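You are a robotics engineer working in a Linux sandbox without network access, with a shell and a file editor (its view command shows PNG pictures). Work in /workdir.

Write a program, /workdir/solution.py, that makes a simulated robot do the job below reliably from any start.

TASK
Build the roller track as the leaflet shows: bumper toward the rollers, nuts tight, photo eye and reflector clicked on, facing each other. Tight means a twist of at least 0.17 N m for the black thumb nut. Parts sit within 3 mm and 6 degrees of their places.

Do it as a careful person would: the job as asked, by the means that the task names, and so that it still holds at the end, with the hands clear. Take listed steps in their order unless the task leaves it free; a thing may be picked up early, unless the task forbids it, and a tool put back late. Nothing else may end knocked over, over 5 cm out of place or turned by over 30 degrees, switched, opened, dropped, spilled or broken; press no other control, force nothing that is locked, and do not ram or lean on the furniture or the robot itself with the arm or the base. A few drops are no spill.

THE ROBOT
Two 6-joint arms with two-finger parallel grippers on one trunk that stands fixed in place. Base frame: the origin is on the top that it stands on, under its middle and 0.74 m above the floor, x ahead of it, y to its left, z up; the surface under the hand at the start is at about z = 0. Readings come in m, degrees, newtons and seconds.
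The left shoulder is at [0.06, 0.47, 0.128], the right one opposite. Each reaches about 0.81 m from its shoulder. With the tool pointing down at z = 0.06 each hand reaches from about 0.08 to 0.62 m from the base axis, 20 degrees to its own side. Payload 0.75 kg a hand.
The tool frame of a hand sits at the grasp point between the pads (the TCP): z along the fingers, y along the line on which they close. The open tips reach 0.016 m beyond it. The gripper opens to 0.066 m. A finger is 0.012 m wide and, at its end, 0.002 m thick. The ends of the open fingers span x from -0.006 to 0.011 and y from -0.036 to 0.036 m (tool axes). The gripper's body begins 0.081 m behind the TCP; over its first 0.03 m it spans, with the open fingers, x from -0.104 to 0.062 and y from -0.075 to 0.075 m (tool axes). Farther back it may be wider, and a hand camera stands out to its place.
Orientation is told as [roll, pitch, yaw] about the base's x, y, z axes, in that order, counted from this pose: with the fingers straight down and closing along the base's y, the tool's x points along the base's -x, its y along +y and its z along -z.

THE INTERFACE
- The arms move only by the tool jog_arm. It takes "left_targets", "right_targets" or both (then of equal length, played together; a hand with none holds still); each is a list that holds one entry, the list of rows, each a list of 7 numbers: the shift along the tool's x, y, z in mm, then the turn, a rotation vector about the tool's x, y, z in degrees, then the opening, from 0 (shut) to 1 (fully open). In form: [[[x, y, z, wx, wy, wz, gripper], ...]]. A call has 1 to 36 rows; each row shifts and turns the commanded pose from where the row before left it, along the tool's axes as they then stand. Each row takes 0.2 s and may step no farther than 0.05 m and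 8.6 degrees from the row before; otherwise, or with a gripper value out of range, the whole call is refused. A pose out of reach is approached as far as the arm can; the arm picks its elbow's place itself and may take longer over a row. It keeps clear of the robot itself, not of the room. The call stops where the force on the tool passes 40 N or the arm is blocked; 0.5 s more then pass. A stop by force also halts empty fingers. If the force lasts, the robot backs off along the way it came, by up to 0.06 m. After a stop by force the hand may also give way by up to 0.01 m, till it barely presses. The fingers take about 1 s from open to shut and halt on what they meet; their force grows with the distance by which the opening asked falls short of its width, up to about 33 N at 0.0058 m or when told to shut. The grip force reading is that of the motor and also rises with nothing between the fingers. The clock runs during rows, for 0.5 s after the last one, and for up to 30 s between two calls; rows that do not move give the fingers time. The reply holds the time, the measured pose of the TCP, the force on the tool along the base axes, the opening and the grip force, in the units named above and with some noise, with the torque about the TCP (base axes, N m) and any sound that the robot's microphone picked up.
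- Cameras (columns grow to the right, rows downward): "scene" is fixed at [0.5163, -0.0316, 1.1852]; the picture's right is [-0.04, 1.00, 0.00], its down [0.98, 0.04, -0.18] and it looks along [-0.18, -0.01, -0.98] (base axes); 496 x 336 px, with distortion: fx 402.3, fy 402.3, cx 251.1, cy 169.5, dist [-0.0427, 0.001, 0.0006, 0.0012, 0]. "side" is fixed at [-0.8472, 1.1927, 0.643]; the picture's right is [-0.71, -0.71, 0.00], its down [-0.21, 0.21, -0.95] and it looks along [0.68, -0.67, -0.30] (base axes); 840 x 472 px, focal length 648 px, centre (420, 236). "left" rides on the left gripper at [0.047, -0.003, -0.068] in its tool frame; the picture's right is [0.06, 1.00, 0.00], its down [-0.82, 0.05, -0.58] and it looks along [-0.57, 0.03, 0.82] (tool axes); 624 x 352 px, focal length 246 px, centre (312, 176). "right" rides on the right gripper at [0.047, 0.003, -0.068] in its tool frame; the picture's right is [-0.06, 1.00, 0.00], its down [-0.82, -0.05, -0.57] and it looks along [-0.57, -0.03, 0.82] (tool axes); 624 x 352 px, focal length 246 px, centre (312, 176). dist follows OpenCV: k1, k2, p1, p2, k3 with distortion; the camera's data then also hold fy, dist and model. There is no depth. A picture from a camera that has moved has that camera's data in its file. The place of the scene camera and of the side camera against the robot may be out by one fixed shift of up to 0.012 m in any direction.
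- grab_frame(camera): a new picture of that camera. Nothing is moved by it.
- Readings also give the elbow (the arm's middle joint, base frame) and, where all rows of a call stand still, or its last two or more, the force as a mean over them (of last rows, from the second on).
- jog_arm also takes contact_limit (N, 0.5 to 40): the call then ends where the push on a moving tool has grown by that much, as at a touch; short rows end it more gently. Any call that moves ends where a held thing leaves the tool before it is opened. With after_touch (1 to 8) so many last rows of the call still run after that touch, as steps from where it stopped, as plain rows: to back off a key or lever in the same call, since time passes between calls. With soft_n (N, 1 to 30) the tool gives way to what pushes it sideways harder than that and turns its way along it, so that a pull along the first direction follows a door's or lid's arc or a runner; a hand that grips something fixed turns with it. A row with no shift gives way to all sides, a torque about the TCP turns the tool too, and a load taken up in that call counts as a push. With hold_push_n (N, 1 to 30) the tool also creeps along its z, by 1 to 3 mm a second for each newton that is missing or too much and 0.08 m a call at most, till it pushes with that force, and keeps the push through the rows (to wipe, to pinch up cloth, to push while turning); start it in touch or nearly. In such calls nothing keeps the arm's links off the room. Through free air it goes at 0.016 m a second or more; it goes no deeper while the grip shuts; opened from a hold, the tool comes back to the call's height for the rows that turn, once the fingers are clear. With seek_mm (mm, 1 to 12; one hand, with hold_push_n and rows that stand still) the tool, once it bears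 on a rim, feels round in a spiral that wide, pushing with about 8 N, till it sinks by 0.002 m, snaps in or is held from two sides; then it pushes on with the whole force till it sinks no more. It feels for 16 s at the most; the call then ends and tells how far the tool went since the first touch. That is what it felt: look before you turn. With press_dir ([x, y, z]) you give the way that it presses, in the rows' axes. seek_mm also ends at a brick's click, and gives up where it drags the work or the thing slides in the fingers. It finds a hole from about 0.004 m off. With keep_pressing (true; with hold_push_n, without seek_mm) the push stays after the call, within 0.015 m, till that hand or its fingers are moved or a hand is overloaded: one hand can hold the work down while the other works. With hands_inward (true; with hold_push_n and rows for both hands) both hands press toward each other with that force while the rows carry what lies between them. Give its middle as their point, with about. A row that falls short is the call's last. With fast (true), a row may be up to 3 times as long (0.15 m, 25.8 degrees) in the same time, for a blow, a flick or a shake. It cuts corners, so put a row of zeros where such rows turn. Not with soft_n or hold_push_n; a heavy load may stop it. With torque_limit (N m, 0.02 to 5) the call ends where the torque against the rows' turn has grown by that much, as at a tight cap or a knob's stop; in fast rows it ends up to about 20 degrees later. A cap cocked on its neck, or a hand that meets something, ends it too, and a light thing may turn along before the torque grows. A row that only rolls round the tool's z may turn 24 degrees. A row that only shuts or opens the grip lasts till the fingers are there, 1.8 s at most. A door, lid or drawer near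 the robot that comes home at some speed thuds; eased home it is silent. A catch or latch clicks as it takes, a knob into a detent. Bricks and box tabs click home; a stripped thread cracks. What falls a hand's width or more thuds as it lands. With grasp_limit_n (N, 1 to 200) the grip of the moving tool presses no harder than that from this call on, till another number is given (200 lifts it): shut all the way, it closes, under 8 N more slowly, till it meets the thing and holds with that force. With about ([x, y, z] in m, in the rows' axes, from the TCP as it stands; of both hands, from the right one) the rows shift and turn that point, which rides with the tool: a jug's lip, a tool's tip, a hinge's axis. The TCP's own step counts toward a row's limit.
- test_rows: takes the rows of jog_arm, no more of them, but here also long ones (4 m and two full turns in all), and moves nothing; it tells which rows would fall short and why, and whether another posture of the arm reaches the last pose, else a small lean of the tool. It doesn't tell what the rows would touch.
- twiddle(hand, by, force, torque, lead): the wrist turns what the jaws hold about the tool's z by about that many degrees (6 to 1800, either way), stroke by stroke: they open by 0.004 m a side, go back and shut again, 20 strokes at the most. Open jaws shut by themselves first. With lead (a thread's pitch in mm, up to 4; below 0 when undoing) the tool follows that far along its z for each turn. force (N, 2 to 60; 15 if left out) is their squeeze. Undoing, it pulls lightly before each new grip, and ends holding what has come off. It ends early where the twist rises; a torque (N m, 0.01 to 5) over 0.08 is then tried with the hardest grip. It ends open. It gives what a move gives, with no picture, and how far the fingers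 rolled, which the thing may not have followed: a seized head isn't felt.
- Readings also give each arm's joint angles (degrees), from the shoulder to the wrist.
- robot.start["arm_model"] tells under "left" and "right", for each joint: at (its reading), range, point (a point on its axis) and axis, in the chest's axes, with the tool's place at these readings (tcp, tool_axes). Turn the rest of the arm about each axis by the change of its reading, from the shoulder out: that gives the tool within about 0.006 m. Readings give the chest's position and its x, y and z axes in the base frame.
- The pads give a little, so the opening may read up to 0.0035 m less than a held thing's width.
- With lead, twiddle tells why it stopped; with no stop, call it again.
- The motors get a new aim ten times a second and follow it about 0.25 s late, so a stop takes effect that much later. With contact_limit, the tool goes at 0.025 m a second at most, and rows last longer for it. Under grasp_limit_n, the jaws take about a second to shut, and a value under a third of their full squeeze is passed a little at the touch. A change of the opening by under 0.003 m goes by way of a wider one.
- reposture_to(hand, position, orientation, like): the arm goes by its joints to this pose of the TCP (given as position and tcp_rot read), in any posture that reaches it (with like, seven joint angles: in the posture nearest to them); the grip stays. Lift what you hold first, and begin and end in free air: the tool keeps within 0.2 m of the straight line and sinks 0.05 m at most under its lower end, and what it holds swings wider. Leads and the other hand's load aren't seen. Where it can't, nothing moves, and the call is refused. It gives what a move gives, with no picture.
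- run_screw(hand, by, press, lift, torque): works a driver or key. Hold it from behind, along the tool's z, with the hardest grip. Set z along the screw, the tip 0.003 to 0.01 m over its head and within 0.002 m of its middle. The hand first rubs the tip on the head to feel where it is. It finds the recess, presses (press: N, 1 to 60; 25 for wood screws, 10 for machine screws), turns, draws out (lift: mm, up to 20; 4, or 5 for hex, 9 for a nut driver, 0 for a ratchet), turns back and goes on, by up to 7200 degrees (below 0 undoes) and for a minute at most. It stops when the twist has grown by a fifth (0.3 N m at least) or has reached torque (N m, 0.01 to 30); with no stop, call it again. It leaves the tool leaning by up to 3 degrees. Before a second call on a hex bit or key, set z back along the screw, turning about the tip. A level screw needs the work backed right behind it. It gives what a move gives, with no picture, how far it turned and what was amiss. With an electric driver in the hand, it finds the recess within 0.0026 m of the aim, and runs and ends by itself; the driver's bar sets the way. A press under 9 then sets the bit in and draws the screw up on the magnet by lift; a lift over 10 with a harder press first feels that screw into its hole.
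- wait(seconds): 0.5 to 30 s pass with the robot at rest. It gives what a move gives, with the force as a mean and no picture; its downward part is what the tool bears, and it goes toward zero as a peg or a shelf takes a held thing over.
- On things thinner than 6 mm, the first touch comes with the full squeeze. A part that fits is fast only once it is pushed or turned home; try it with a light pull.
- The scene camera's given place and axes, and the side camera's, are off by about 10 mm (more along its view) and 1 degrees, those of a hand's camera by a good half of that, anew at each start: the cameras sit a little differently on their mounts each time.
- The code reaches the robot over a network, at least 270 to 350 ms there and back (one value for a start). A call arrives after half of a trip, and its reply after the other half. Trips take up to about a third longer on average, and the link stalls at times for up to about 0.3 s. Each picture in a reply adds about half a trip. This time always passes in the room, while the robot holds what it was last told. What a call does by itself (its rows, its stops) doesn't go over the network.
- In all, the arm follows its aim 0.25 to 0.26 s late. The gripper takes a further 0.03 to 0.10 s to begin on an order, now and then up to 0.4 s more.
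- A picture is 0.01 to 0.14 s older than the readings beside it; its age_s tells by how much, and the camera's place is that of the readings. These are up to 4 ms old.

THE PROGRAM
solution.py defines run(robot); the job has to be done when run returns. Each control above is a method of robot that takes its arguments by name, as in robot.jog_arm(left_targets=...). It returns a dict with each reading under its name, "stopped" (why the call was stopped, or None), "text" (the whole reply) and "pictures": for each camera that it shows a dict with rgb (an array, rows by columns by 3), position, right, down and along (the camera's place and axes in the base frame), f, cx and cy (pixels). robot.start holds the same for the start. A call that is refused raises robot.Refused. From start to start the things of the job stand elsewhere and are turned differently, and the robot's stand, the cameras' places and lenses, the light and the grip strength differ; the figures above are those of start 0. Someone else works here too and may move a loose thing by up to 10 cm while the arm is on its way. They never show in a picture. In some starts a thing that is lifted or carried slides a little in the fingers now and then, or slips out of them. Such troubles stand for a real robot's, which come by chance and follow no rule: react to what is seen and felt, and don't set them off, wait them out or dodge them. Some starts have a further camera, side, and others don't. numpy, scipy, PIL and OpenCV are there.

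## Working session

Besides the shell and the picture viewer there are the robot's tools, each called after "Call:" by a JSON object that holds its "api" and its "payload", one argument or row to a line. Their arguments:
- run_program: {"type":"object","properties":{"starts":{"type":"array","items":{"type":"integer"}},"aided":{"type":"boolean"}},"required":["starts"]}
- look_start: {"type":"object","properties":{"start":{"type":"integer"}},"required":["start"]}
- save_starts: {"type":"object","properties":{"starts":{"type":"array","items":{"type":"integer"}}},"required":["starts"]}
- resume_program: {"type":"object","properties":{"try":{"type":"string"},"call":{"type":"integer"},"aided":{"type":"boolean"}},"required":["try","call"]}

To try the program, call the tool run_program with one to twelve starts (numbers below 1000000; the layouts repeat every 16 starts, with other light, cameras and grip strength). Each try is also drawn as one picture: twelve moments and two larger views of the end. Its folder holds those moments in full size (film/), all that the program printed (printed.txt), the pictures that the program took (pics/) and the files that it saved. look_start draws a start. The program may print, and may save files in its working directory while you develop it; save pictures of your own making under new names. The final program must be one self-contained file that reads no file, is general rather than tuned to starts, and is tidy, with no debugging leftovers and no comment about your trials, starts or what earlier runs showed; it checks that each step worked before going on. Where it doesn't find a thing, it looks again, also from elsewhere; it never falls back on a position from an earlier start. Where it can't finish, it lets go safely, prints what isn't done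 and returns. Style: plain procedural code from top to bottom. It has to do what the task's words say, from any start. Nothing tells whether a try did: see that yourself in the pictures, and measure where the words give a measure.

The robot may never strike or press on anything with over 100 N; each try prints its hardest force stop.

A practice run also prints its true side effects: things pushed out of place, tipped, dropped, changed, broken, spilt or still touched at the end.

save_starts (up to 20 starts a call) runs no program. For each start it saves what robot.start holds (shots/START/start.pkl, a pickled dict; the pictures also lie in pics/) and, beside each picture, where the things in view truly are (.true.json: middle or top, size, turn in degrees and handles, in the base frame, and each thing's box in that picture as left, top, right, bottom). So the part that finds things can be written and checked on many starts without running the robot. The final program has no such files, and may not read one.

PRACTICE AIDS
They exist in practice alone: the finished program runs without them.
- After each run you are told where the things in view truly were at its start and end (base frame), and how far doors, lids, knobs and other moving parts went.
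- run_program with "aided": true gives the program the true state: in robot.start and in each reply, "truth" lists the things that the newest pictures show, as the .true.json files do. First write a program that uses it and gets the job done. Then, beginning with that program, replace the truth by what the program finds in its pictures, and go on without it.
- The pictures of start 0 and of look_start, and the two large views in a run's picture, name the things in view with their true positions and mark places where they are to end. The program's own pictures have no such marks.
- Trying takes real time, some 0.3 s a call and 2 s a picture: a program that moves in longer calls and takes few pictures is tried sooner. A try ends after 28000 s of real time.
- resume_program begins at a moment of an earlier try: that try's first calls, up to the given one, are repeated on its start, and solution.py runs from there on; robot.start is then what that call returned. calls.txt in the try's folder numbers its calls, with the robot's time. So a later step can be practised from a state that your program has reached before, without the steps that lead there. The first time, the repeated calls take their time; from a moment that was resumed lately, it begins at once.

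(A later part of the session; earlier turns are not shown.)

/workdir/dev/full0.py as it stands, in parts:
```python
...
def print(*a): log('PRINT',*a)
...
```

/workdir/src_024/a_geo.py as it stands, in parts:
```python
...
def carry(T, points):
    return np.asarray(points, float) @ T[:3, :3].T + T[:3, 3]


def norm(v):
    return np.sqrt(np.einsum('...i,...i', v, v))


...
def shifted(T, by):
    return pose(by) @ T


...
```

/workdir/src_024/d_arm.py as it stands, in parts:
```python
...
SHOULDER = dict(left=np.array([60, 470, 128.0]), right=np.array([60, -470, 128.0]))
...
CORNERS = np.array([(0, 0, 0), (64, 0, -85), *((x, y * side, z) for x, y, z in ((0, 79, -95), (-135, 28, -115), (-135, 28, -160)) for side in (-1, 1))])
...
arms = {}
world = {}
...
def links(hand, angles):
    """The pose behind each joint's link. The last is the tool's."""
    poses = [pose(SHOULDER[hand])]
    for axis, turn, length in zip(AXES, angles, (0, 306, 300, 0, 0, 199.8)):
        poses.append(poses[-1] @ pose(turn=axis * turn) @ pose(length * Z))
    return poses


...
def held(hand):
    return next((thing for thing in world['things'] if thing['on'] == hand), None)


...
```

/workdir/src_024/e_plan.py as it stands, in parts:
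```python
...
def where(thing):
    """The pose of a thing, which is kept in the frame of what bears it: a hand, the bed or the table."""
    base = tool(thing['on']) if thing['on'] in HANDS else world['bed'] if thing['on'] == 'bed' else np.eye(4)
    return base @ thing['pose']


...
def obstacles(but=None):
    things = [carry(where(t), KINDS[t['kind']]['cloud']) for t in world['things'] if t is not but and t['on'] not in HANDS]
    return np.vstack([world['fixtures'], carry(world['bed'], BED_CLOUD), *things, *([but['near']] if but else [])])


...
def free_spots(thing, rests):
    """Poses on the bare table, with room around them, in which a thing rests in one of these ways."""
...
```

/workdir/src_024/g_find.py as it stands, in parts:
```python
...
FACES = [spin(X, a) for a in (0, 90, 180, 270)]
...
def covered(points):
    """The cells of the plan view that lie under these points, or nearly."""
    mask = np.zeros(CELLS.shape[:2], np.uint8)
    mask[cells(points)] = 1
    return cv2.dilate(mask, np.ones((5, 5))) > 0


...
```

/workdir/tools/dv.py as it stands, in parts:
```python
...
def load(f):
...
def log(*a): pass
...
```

View /workdir/v/a.png

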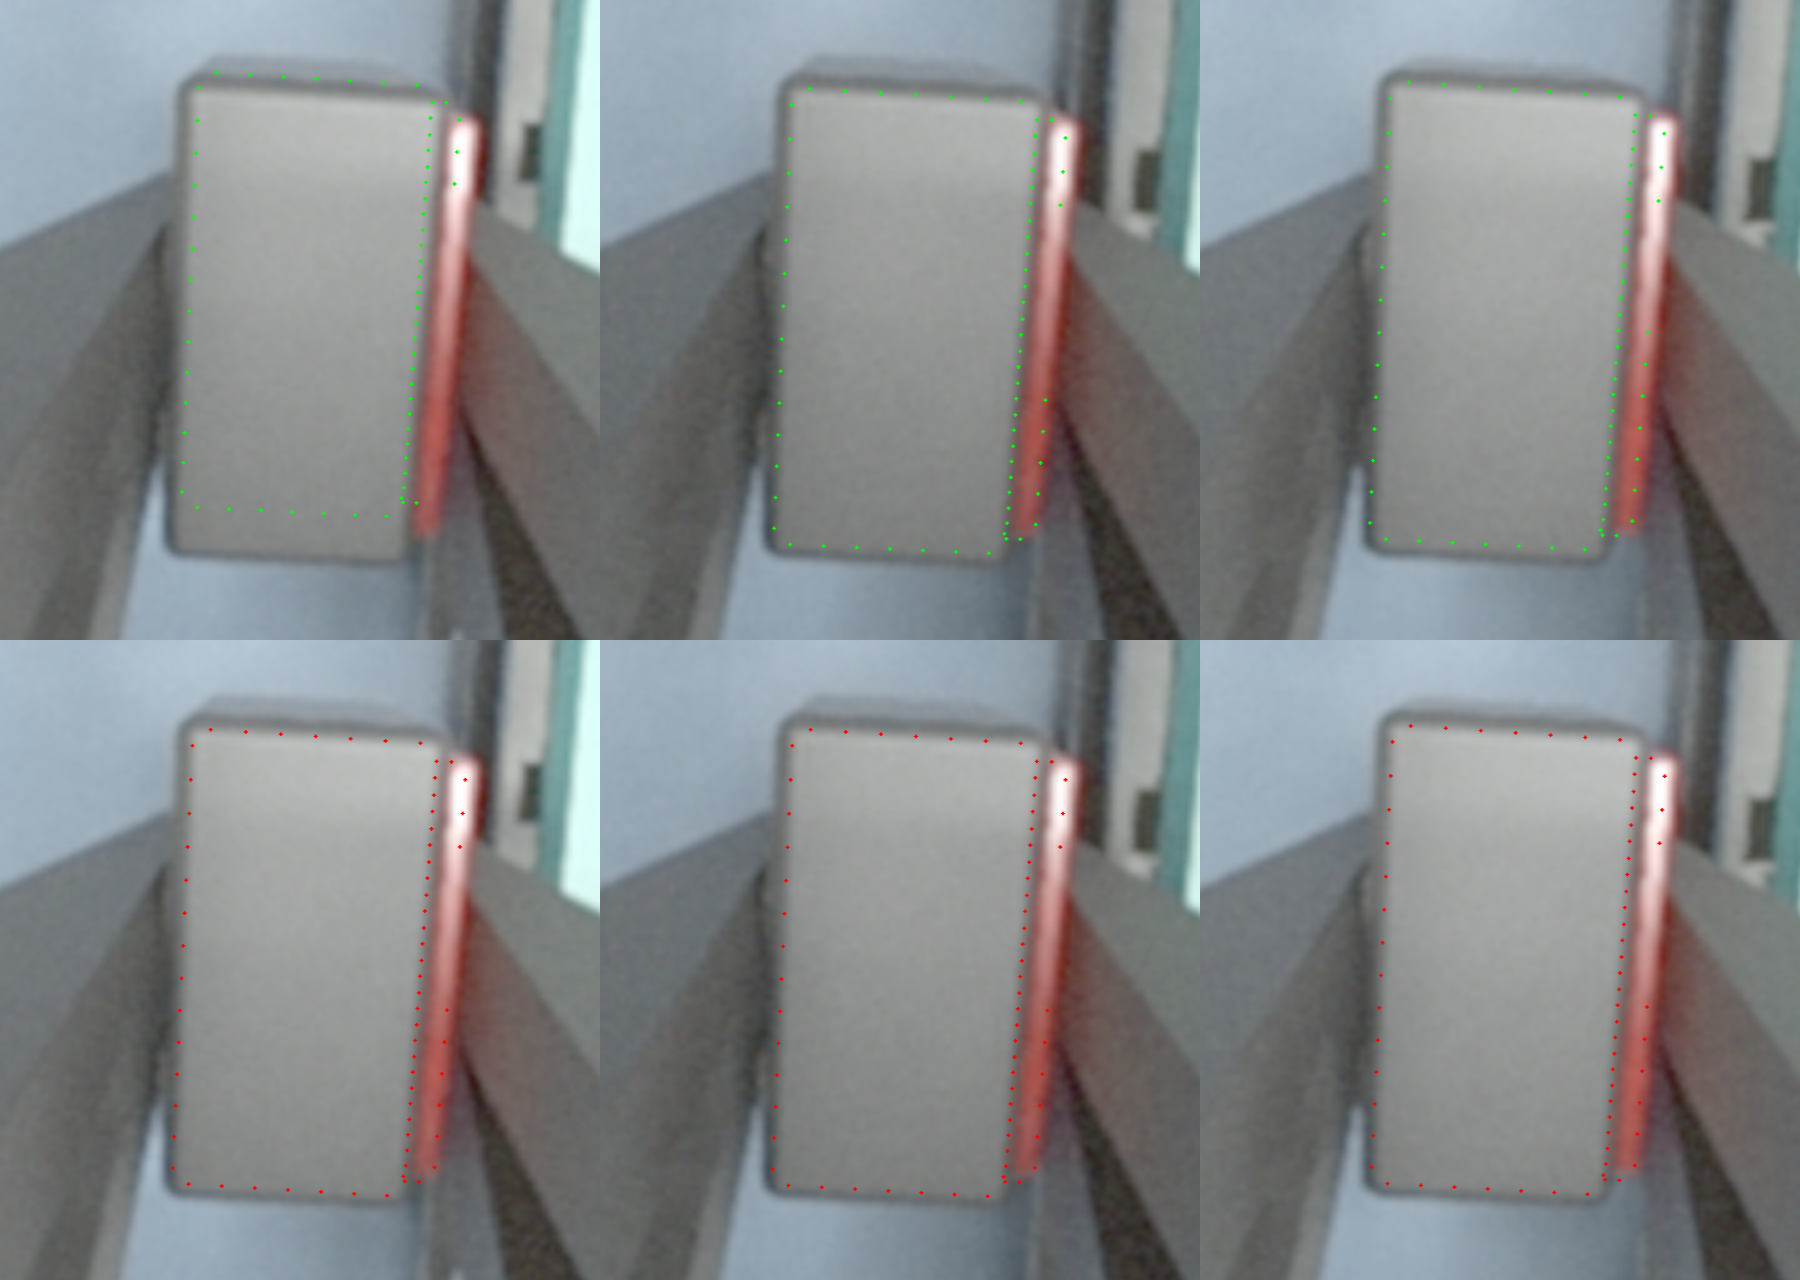

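```bash
cd /workdir && f(){ echo "== $1"; awk -F'[[ ]' -v a=$2 -v b=$3 '$2>=a && $2<=b' runs/024_start$1/log.txt | grep -v "BED m" | cut -c1-170; }; f 100 395 418; f 100 445 490; f 104 655 700; f 106 450 480; f 108 95 125; f 103 130 146
```

```text
== 100
[395 881s] hold 0.0 30 [-3.6  -1.11  1.23] 
[396 883s]   hold_at 0 [-0.5 -0.8 -0.6]
[397 885s] at grip [0.28 0.6  0.14 0.12 0.17 0.19]
[398 886s] closed 13.2 14
[399 888s] place 1.3920465826290291 30 lean 0.3776613678430884 
[411 907s]   hold_at 8 [-4.  -1.2  0.3]
[411 907s] PRINT fit the rail: the left hand does not come to its place
[412 910s] PLAN rail left 0.8374428071909689 False False [204.47 -49.35 124.69] lean 1.0512508114541794 x 3.1999999999936
[412 910s] place 4.061926437022219 30 lean 20.840693960811834 
[418 917s]   hold_at 2 [ 0.4 -0.3 -0.7]
[418 917s] hover ['left'] [ 0.3  -0.4  30.69  0.29  0.45 31.3 ] 
== 100
[447 1000s] INSPECT 0.5978633983774811 [-3.67 -1.58  0.02 -1.87  1.16  0.51] [ 0.   -0.02  1.  ]
[454 1027s] INSPECT 0.6087544526429223 [-3.45  0.3   0.79  7.83  0.54  0.51] [ 0.01 -0.01  1.  ]
[454 1027s] PLAN nut right 0.3725474678316671 False False [ 541.09 -355.53    6.4 ] lean 0.0005849078566560254 x -1.5999999999967995
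[456 1035s] hold 0.0 39.2 [ 0.94 -0.56  0.06] 
[458 1038s]   hold_at 1 [ 0.2  0.1 -0.1]
[459 1040s] at grip [0.05 0.19 0.07 0.04 0.02 0.04]
[460 1042s] closed 0.0 23.2
[462 1046s] PRINT fit the nut: the fingers missed the nut
[470 1069s] INSPECT 0.012054493977423818 [   0.03   -0.09   16.74 -179.51   -0.26    0.28] [ 0.  0. -1.]
[470 1069s] PRINT fit the nut: the nut is not where it was
[479 1103s]   stock nut 0.78 0.60 0.60
[485 1122s] INSPECT 0.5525420801140467 [ 0.37 -0.02 -2.24  5.53 -6.48 -0.35] [ 0.03 -0.    1.  ]
[485 1122s] PLAN nut right 0.6324418715505549 False False [ 275.49 -489.3     7.79] lean 1.7863118554234467 x 3.152448348504023e-16
[487 1131s] hold 0.20176723645534478 33.2 [ 0.06  0.09 -0.73] 
[488 1133s]   hold_at 0 [-0.9 -0.2 -0.5]
[489 1135s] at grip [ 0.01  0.55 -0.05  0.14  0.11  0.13]
[490 1136s] closed 21.5 23.2
== 104
[655 1400s]   hold_at 3 [-0.  -0.2 -1.1]
[658 1404s] HARD 0.03 [0.   0.08 0.29] 21.1 [-6.6 -8.8 -0.2] [-0.59  0.2   0.75] 
[660 1405s] NUT 0 [-0.31 -0.07 -0.16] 
[662 1409s] CHECKPOINT 15
[662 1409s] ===== fit the nut cpu 84
[664 1415s] PLAN nut right 0.3725474677924176 False False [ 490.37 -283.13   14.4 ] lean 0.00019533139437217996 x -1.5999999999967995
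[666 1428s] hold 0.0 39.2 [ 0.08 -1.64  0.12] 
[667 1431s]   hold_at 0 [-0.5 -0.4 -1.3]
[668 1432s] at grip [-0.01 -0.25  1.07 -0.44  0.06 -0.07]
[669 1434s] closed 0.0 23.2
[671 1438s] PRINT fit the nut: the fingers missed the nut
[680 1464s] INSPECT 0.044707115809556455 [  -0.01   -0.01    8.68 -179.79    0.49   -0.5 ] [ 0.  0. -1.]
[680 1464s] PRINT fit the nut: the nut is not where it was
[688 1486s]   stock nut 0.64 0.62 0.50
[694 1511s] INSPECT 0.5815241587635421 [-0.01 -0.27  5.53  2.67  7.75  0.48] [ 0.02 -0.    1.  ]
[694 1511s] PLAN nut right 0.3725474678442345 False False [ 426.44 -298.12   14.4 ] lean 0.00016005238916048535 x 2.7712812921046615
[696 1523s] hold 0.0 39.2 [-0.98  0.12  0.29] 
[700 1529s]   hold_at 3 [ 0.2 -0.3 -0.2]
== 106
[455 1002s] INSPECT 0.604295658738686 [-1.46 -0.12 -0.65 -1.   -2.33  1.95] [-0.03 -0.01  1.  ]
[462 1028s] INSPECT 0.045966906469717864 [ -0.19  -4.54   9.04  -6.12  67.65 164.97] [0.   0.71 0.71]
[462 1028s] PRINT fit the nut: the nut is not where it was
[471 1054s]   stock nut 0.77 0.46 0.46
[478 1084s] INSPECT 0.5361213899865183 [-1.03 -0.6   2.27 -8.32  4.59  0.77] [-0.02  0.02  1.  ]
[478 1084s] PLAN nut right 0.34768141489714066 False False [ 229.13 -553.64    6.4 ] lean 10.0001512728023 x 4.458592233815636
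[480 1100s] hold 0.0 39.2 [ 0.28 -0.53  0.17] 
== 108
[95 251s] result [-0.05  0.19 -0.65 -0.05 -0.07  0.11] [ 0.52 -0.21 -0.07] 
[95 251s] CHECKPOINT 02
[95 251s] ===== fit the strip cpu 40
[97 257s] PLAN strip left 0.11122989859565277 False False [314.62 265.39  18.4 ] lean 0.895441531961385 x 3.1999999999936
[99 260s] hold 0.0 30 [ 0.75 -0.15  0.14] 
[100 263s]   hold_at 0 [-0.2  0.8 -0.6]
[101 265s] at grip [-0.09  0.18  0.72 -0.05  0.11 -0.04]
[102 266s] closed 0.0 14
[104 270s] PRINT fit the strip: the fingers missed the strip
[106 274s] PLAN strip left 0.8981248165688879 False False [315.37 265.24  18.54] lean 0.016159454713425635 x -38.1999999999936
[111 295s] PRINT fit the strip: the strip is not where it was
[117 314s]   stock strip 0.48 0.15 0.08
[117 314s] PLAN strip left 0.2668743718678444 False False [302.21 321.17  18.79] lean 3.2258879906915126 x -3.1999999999936
[120 330s] hold 0.1111111111111111 24 [ 0.19 -0.2  -0.55] 
[121 332s]   hold_at 0 [ 0.2  0.5 -0.6]
[122 334s] at grip [ 0.01 -0.58  1.18  0.14  0.05 -0.3 ]
[123 335s] closed 13.5 14
[124 337s] place 0.70955894879799 30 lean 0.1405312524386545 
== 103
[130 292s] result [ 1.2  -3.24  1.05  0.17 -3.23 -0.22] [0.   0.72 0.07] 
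[130 292s] CHECKPOINT 04
[130 292s] ===== fit the steel roller cpu 40
[132 298s] PLAN steel roller right 0.2447803050128512 False False [ 209.41 -215.23   19.64] lean 1.372348530095938 x 16.8000000000064
[134 306s] hold 0.0 36 [ 0.85  0.04 -1.64] 
[135 308s]   hold_at 0 [-0.5 -0.4 -0.6]
[136 310s] at grip [-0.11 -0.07  1.02  0.02  0.04 -0.06]
[137 311s] closed 26.9 20
[139 314s] PRINT fit the steel roller: the fingers missed the steel roller
[141 318s] PLAN steel roller right 0.32786311167802695 False False [ 434.6  -249.81   18.38] lean 0.1956170379605962 x 16.8000000000064
[143 322s] hold 0.1111111111111111 30 [ 0.11  0.39 -0.12] 
[144 324s]   hold_at 0 [ 0.  -0.5 -0.4]
[145 326s] at grip [-0.82 -0.59  0.68  0.38 -0.34  0.13]
[146 327s] closed 18.700000000000003 20
```

```bash
cd /workdir && cat > /tmp/t.py <<'EOF'
exec(open('/workdir/tools/dv.py').read())
import re
def metric(h,q):
    T=links(h,q)[-1]; c=carry(T,CORNERS)-SHOULDER[h]; r=norm(c[:,:2]); k=np.argmin(r+np.maximum(0,c[:,2]-120)*2); return k,r[k],c[k,2],T
ok=[]; seen=set()
for d in sorted(glob.glob('/workdir/runs/02[1-4]_start*')):
    bad={}
    for l in open(d+'/log.txt'):
        if "robot's body" in l and 'jog_arm' in l: bad[int(l[1:].split()[0])]=l
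    for l in open(d+'/moves.txt'):
        w=l.split(); n=int(w[0]); v=np.array(w[6:36],float).reshape(5,6); h=w[2]
        k,r,z,T=metric(h,v[3]); k2,r2,z2,T2=metric(h,v[2])
        if n in bad:
            short=norm(T[:3,3]-T2[:3,3])
            key=(d,tuple((v[2]/5).round()))
            if short>9 and key not in seen: seen.add(key); print(d[-11:],n,w[3],'aim',v[2].round(),k2,round(r2),round(z2),'got',k,round(r),round(z),'short',round(short), re.findall('short by [^)]*',bad[n])[-1])
        elif z<200 and r<140: ok.append((k,r,z,*v[3]))
ok=np.array(ok); print(len(ok))
for k in np.unique(ok[:,0]):
    o=ok[ok[:,0]==k]; o=o[np.argsort(o[:,1])]; print(k,len(o)); print(o[:12].round())
EOF
python /tmp/t.py
```

```text
021_start66 464 follow<travel aim [ -37.   13.  134.   29.   78. -140.] 3 109 1 got 3 110 45 short 47 short by 0.018 m and 0.0 degrees
021_start66 466 follow<close_on aim [ -29.   14.  140.   37.   72. -142.] 3 83 -16 got 3 106 34 short 64 short by 0.012 m and 0.0 degrees
021_start66 471 follow<close_on aim [ -26.   16.  143.   40.   68. -143.] 3 76 -28 got 3 101 23 short 69 short by 0.008 m and 1.0 degrees
021_start66 478 follow<travel aim [ -38.   16.  135.   30.   77. -144.] 3 108 -13 got 3 111 71 short 85 short by 0.004 m and 0.0 degrees
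021_start66 484 follow<close_on aim [ -30.   16.  140.   37.   73. -144.] 3 85 -21 got 3 109 43 short 75 short by 0.012 m and 1.0 degrees
021_start66 489 follow<close_on aim [ -27.   18.  142.   41.   69. -146.] 3 78 -32 got 3 101 24 short 71 short by 0.009 m and 1.0 degrees
021_start66 498 follow<close_on aim [-22.   7. 141.  34.  68.  47.] 2 80 -7 got 2 98 32 short 46 short by 0.006 m and 0.0 degrees
021_start66 499 follow<hold_at aim [-23.   7. 141.  33.  69.  47.] 2 83 -5 got 2 91 14 short 21 short by 0.02 m and 1.0 degrees
021_start66 500 follow<hold_at aim [-22.   9. 142.  34.  68.  46.] 2 75 -12 got 2 90 14 short 33 short by 0.014 m and 2.0 degrees
021_start66 503 follow<close_on aim [-20.   9. 143.  36.  64.  46.] 2 77 -19 got 2 90 14 short 38 short by 0.009 m and 0.0 degrees
021_start66 512 follow<close_on aim [-23.   7. 142.  33.  68.  48.] 2 79 -6 got 2 95 34 short 46 short by 0.004 m and 0.0 degrees
021_start66 526 follow<close_on aim [-22.   7. 141.  33.  68.  48.] 2 80 -5 got 2 95 35 short 44 short by 0.011 m and 0.0 degrees
023_start88 310 follow<travel aim [  62.   28.   81.   -1.   49. -141.] 7 334 85 got 0 79 27 short 548 short by 0.009 m and 4.0 degrees
023_start88 326 follow<travel aim [  0. -20.  99.  -1. 101.   3.] 0 191 147 got 0 79 25 short 296 short by 0.015 m and 2.0 degrees
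24_start101 419 follow<travel aim [ 39. -18. 137.   5.  67.  40.] 2 116 44 got 2 117 68 short 24 short by 0.023 m and 0.0 degrees
24_start101 424 follow<travel aim [ 39. -18. 137.   5.  68.  40.] 2 117 44 got 2 116 68 short 24 short by 0.021 m and 0.0 degrees
620
0.0 8
[[   0.   79.   25.  -99.  -64.  139.  -23.  103. -119.]
 [   0.   79.   26.  -99.  -64.  139.  -23.  103. -118.]
 [   0.   79.   26.  -99.  -64.  139.  -24.  103. -118.]
 [   0.   79.   26. -100.  -64.  139.  -23.  103. -119.]
 [   0.   79.   27. -100.  -64.  139.  -23.  103. -119.]
 [   0.   79.   25.  -99.  -64.  139.  -24.  103. -119.]
 [   0.   79.   25.  -99.  -64.  139.  -24.  103. -118.]
 [   0.  124.   81.   35.  -21.  114.    3.  106.    1.]]
1.0 224
[[  1.  91.  50.   5. -19. 136.   2.  71.   6.]
 [  1.  95.  38.  45. -17. 137.  -4.  67.   3.]
 [  1.  95.  45.  33. -20. 136.   3.  67.   3.]
 [  1. 101.  60.  70. -11. 132.   2.  78.   0.]
 [  1. 103.  53.  57. -18. 133.   2.  70.   0.]
 [  1. 104.  49.  17. -18. 134.   1.  68.  -1.]
 [  1. 105. -11.  11.  -5. 140.   1.  53.  -2.]
 [  1. 105. -12.  10.  -5. 140.   1.  53.  -2.]
 [  1. 105. -11.  10.  -5. 140.   1.  53.  -2.]
 [  1. 105.  60. -31. -18. 132.   3.  71.  -6.]
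 [  1. 106. 103.  10. -20. 125.   1.  83.  -3.]
 [  1. 106.  44.   9. -12. 133.   1.  70.  -4.]]
2.0 73
[[  2.  89.  17. -23.   3. 138.  31.  74.  51.]
 [  2.  89.  18. -23.   3. 138.  31.  74.  51.]
 [  2.  89.  18. -23.   3. 138.  31.  75.  51.]
 [  2.  90.  14. -24.   4. 138.  32.  74.  49.]
 [  2.  90.  14. -24.   4. 138.  32.  75.  49.]
 [  2.  90.  14. -24.   4. 138.  32.  74.  49.]
 [  2.  91.  24. -23.   2. 137.  31.  76.  52.]
 [  2.  92.  25. -23.   2. 137.  31.  76.  52.]
 [  2.  92.  25. -23.   2. 137.  31.  76.  52.]
 [  2.  97.  42. -23.  -1. 135.  31.  80.  55.]
 [  2.  98.  43. -23.  -1. 134.  31.  80.  54.]
 [  2. 100.  37. -24.   1. 134.  31.  80.  51.]]
3.0 55
[[   3.  101.   22.  -36.    8.  135.   31.   84. -139.]
 [   3.  101.   23.  -36.    8.  135.   31.   84. -139.]
 [   3.  101.   24.  -35.    7.  134.   30.   84. -137.]
 [   3.  101.   23.  -35.    7.  135.   31.   84. -138.]
 [   3.  102.   24.  -36.    8.  134.   31.   85. -139.]
 [   3.  102.   25.  -36.    7.  134.   30.   84. -137.]
 [   3.  108.   47.  -31.    1.  133.   33.   81. -122.]
 [   3.  108.  -10.  -31.   12.  136.   35.   68. -131.]
 [   3.  108.  -10.  -31.   13.  136.   35.   68. -131.]
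 [   3.  108.  -10.  -31.   12.  136.   35.   68. -131.]
 [   3.  111.   72.  -39.   -0.  129.   28.   96. -134.]
 [   3.  112.   87.  -39.   -2.  127.   28.   99. -133.]]
4.0 157
[[  4.  73.  73.  63.  -6. 129.  17.  65. 154.]
 [  4.  74.  18.  62.   3. 134.  20.  52. 149.]
 [  4.  75.  17.  62.   3. 134.  19.  52. 149.]
 [  4.  77.  36.  61.   0. 132.  18.  57. 150.]
 [  4.  79.  71. -23.  -5. 128.  19.  64. 154.]
 [  4.  81.  16. -23.   4. 133.  22.  51. 149.]
 [  4.  82.  15. -23.   4. 133.  22.  51. 149.]
 [  4.  82.  34. -24.   1. 131.  20.  56. 150.]
 [  4.  85.  34. -24.   1. 131.  20.  56. 150.]
 [  4.  96.  69.  61.  -2. 125.  18.  64. 151.]
 [  4.  98.  82. -35. -13. 123.  26.  63. 141.]
 [  4.  99.  69. -25.  -2. 125.  21.  63. 151.]]
5.0 68
[[   5.  104.   80.   45.  -15.  136.    9.   65. -139.]
 [   5.  105.   63.   86.   -4.  125.   -1.   58. -155.]
 [   5.  105.   57.   79.   -9.  131.   -3.   58. -139.]
 [   5.  105.    3.   79.   -1.  136.   -3.   44. -138.]
 [   5.  105.    8.   87.    4.  131.   -2.   45. -153.]
 [   5.  106.    4.   79.   -1.  136.   -3.   44. -138.]
 [   5.  106.    8.   87.    4.  131.   -1.   45. -154.]
 [   5.  106.   64.   87.   -4.  125.   -1.   59. -154.]
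 [   5.  106.   21.   79.   -4.  135.   -3.   49. -138.]
 [   5.  106.    8.   87.    4.  131.   -1.   45. -154.]
 [   5.  106.    9.   87.    4.  130.   -1.   45. -154.]
 [   5.  107.   27.   87.    1.  129.   -2.   50. -153.]]
6.0 33
[[   6.   90.   15.  -35.    2.  136.   36.   40.  124.]
 [   6.   91.   14.  -36.    2.  136.   37.   39.  124.]
 [   6.  105.   56.  -71.   -0.  133.    4.   45.  144.]
 [   6.  105.   56.  -71.   -0.  133.    4.   45.  144.]
 [   6.  106.  110.  -71.   -8.  127.    4.   59.  145.]
 [   6.  107.   76.  -71.   -3.  131.    4.   50.  144.]
 [   6.  112.   49.  -34.    1.  129.   31.   47.  132.]
 [   6.  114.   -2.   -5.    5.  133.  -28.   25. -161.]
 [   6.  114.   -2.   -5.    5.  133.  -28.   25. -161.]
 [   6.  117.  108.   -5.   -9.  120.  -16.   50. -176.]
 [   6.  120.  113.   38.  -12.  131.   -1.   61.  132.]
 [   6.  123.  112.  -68.   -3.  122.    4.   59.  148.]]
7.0 2
[[   7.  135.   34.  110.    7.  129.  -72.   49. -121.]
 [   7.  139.   17.  -84.    5.  127.  -18.   29. -139.]]
```

```bash
cd /workdir && cat > /tmp/t.py <<'EOF'
exec(open('/workdir/tools/dv.py').read())
import re
ok=[]; B=[]
for d in sorted(glob.glob('/workdir/runs/02[1-4]_start*')):
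    bad={}
    for l in open(d+'/log.txt'):
        if "robot's body" in l and 'jog_arm' in l: bad[int(l[1:].split()[0])]=l
    for l in open(d+'/moves.txt'):
        w=l.split(); n=int(w[0]); v=np.array(w[6:36],float).reshape(5,6); h=w[2]
        if '023_start88' in d or v[3,2]<115: continue
        T=shifted(links(h,v[3])[-1],-SHOULDER[h])
        if n in bad and np.abs(v[2]-v[3]).max()>2: B.append(T)
        elif '021_start66' not in d and not('start101' in d and n>418): ok.append(T)
B=np.array(B); ok=np.array(ok); print(len(B),len(ok))
def m(Ts,P):
    c=P@np.swapaxes(Ts[:,:3,:3],1,2)+Ts[:,None,:3,3]; return np.where(c[...,2]<120,norm(c[...,:2]),999).min(1)
for x in (0,20,40,62):
  for y in (79,100):
    for z in (-60,-95):
        P=np.array([(x,y,z),(x,-y,z),(-x,y,z),(-x,-y,z)]); b=m(B,P); o=m(ok,P); print(x,y,z,'bad',b.min().round(),b.max().round(),'ok below',[(o<t).sum() for t in (b.max(),b.max()+10,b.max()+20)],o.min().round())
EOF
python /tmp/t.py
```

```text
63 1656
0 79 -60 bad 79.0 112.0 ok below [np.int64(18), np.int64(46), np.int64(90)] 99.0
0 79 -95 bad 89.0 117.0 ok below [np.int64(20), np.int64(43), np.int64(94)] 108.0
0 100 -60 bad 59.0 109.0 ok below [np.int64(38), np.int64(82), np.int64(126)] 79.0
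0 100 -95 bad 69.0 113.0 ok below [np.int64(35), np.int64(100), np.int64(127)] 88.0
20 79 -60 bad 77.0 93.0 ok below [np.int64(3), np.int64(25), np.int64(70)] 90.0
20 79 -95 bad 90.0 105.0 ok below [np.int64(9), np.int64(64), np.int64(87)] 94.0
20 100 -60 bad 57.0 89.0 ok below [np.int64(20), np.int64(56), np.int64(94)] 75.0
20 100 -95 bad 70.0 93.0 ok below [np.int64(21), np.int64(59), np.int64(97)] 80.0
40 79 -60 bad 72.0 89.0 ok below [np.int64(15), np.int64(58), np.int64(83)] 72.0
40 79 -95 bad 76.0 103.0 ok below [np.int64(56), np.int64(78), np.int64(116)] 76.0
40 100 -60 bad 60.0 70.0 ok below [np.int64(6), np.int64(29), np.int64(78)] 65.0
40 100 -95 bad 70.0 85.0 ok below [np.int64(30), np.int64(75), np.int64(105)] 68.0
62 79 -60 bad 53.0 93.0 ok below [np.int64(59), np.int64(99), np.int64(158)] 53.0
62 79 -95 bad 57.0 104.0 ok below [np.int64(82), np.int64(156), np.int64(214)] 57.0
62 100 -60 bad 45.0 77.0 ok below [np.int64(57), np.int64(104), np.int64(138)] 44.0
62 100 -95 bad 49.0 125.0 ok below [np.int64(299), np.int64(383), np.int64(501)] 47.0
```

```bash
cd /workdir && cat > /tmp/t.py <<'EOF'
exec(open('/workdir/tools/dv.py').read())
a,w,n=pickle.load(open('runs/024_start102/ck_14.pkl','rb')); arms.update(a); world.update(w)
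t=held('left'); print(t['pose'].round(2), len(free_spots(t,FACES)))
pts=obstacles(t); m=(world['bare']*120).astype(np.uint8); m[covered(pts[pts[:,2]<150])]=255
cv2.imwrite('v/a.png',cv2.resize(m,None,fx=1.5,fy=1.5))
EOF
python /tmp/t.py
```

```text
[[-1.   -0.01  0.03  3.15]
 [-0.01  1.   -0.04  0.59]
 [-0.03 -0.04 -1.   17.86]
 [ 0.    0.    0.    1.  ]] 40
```

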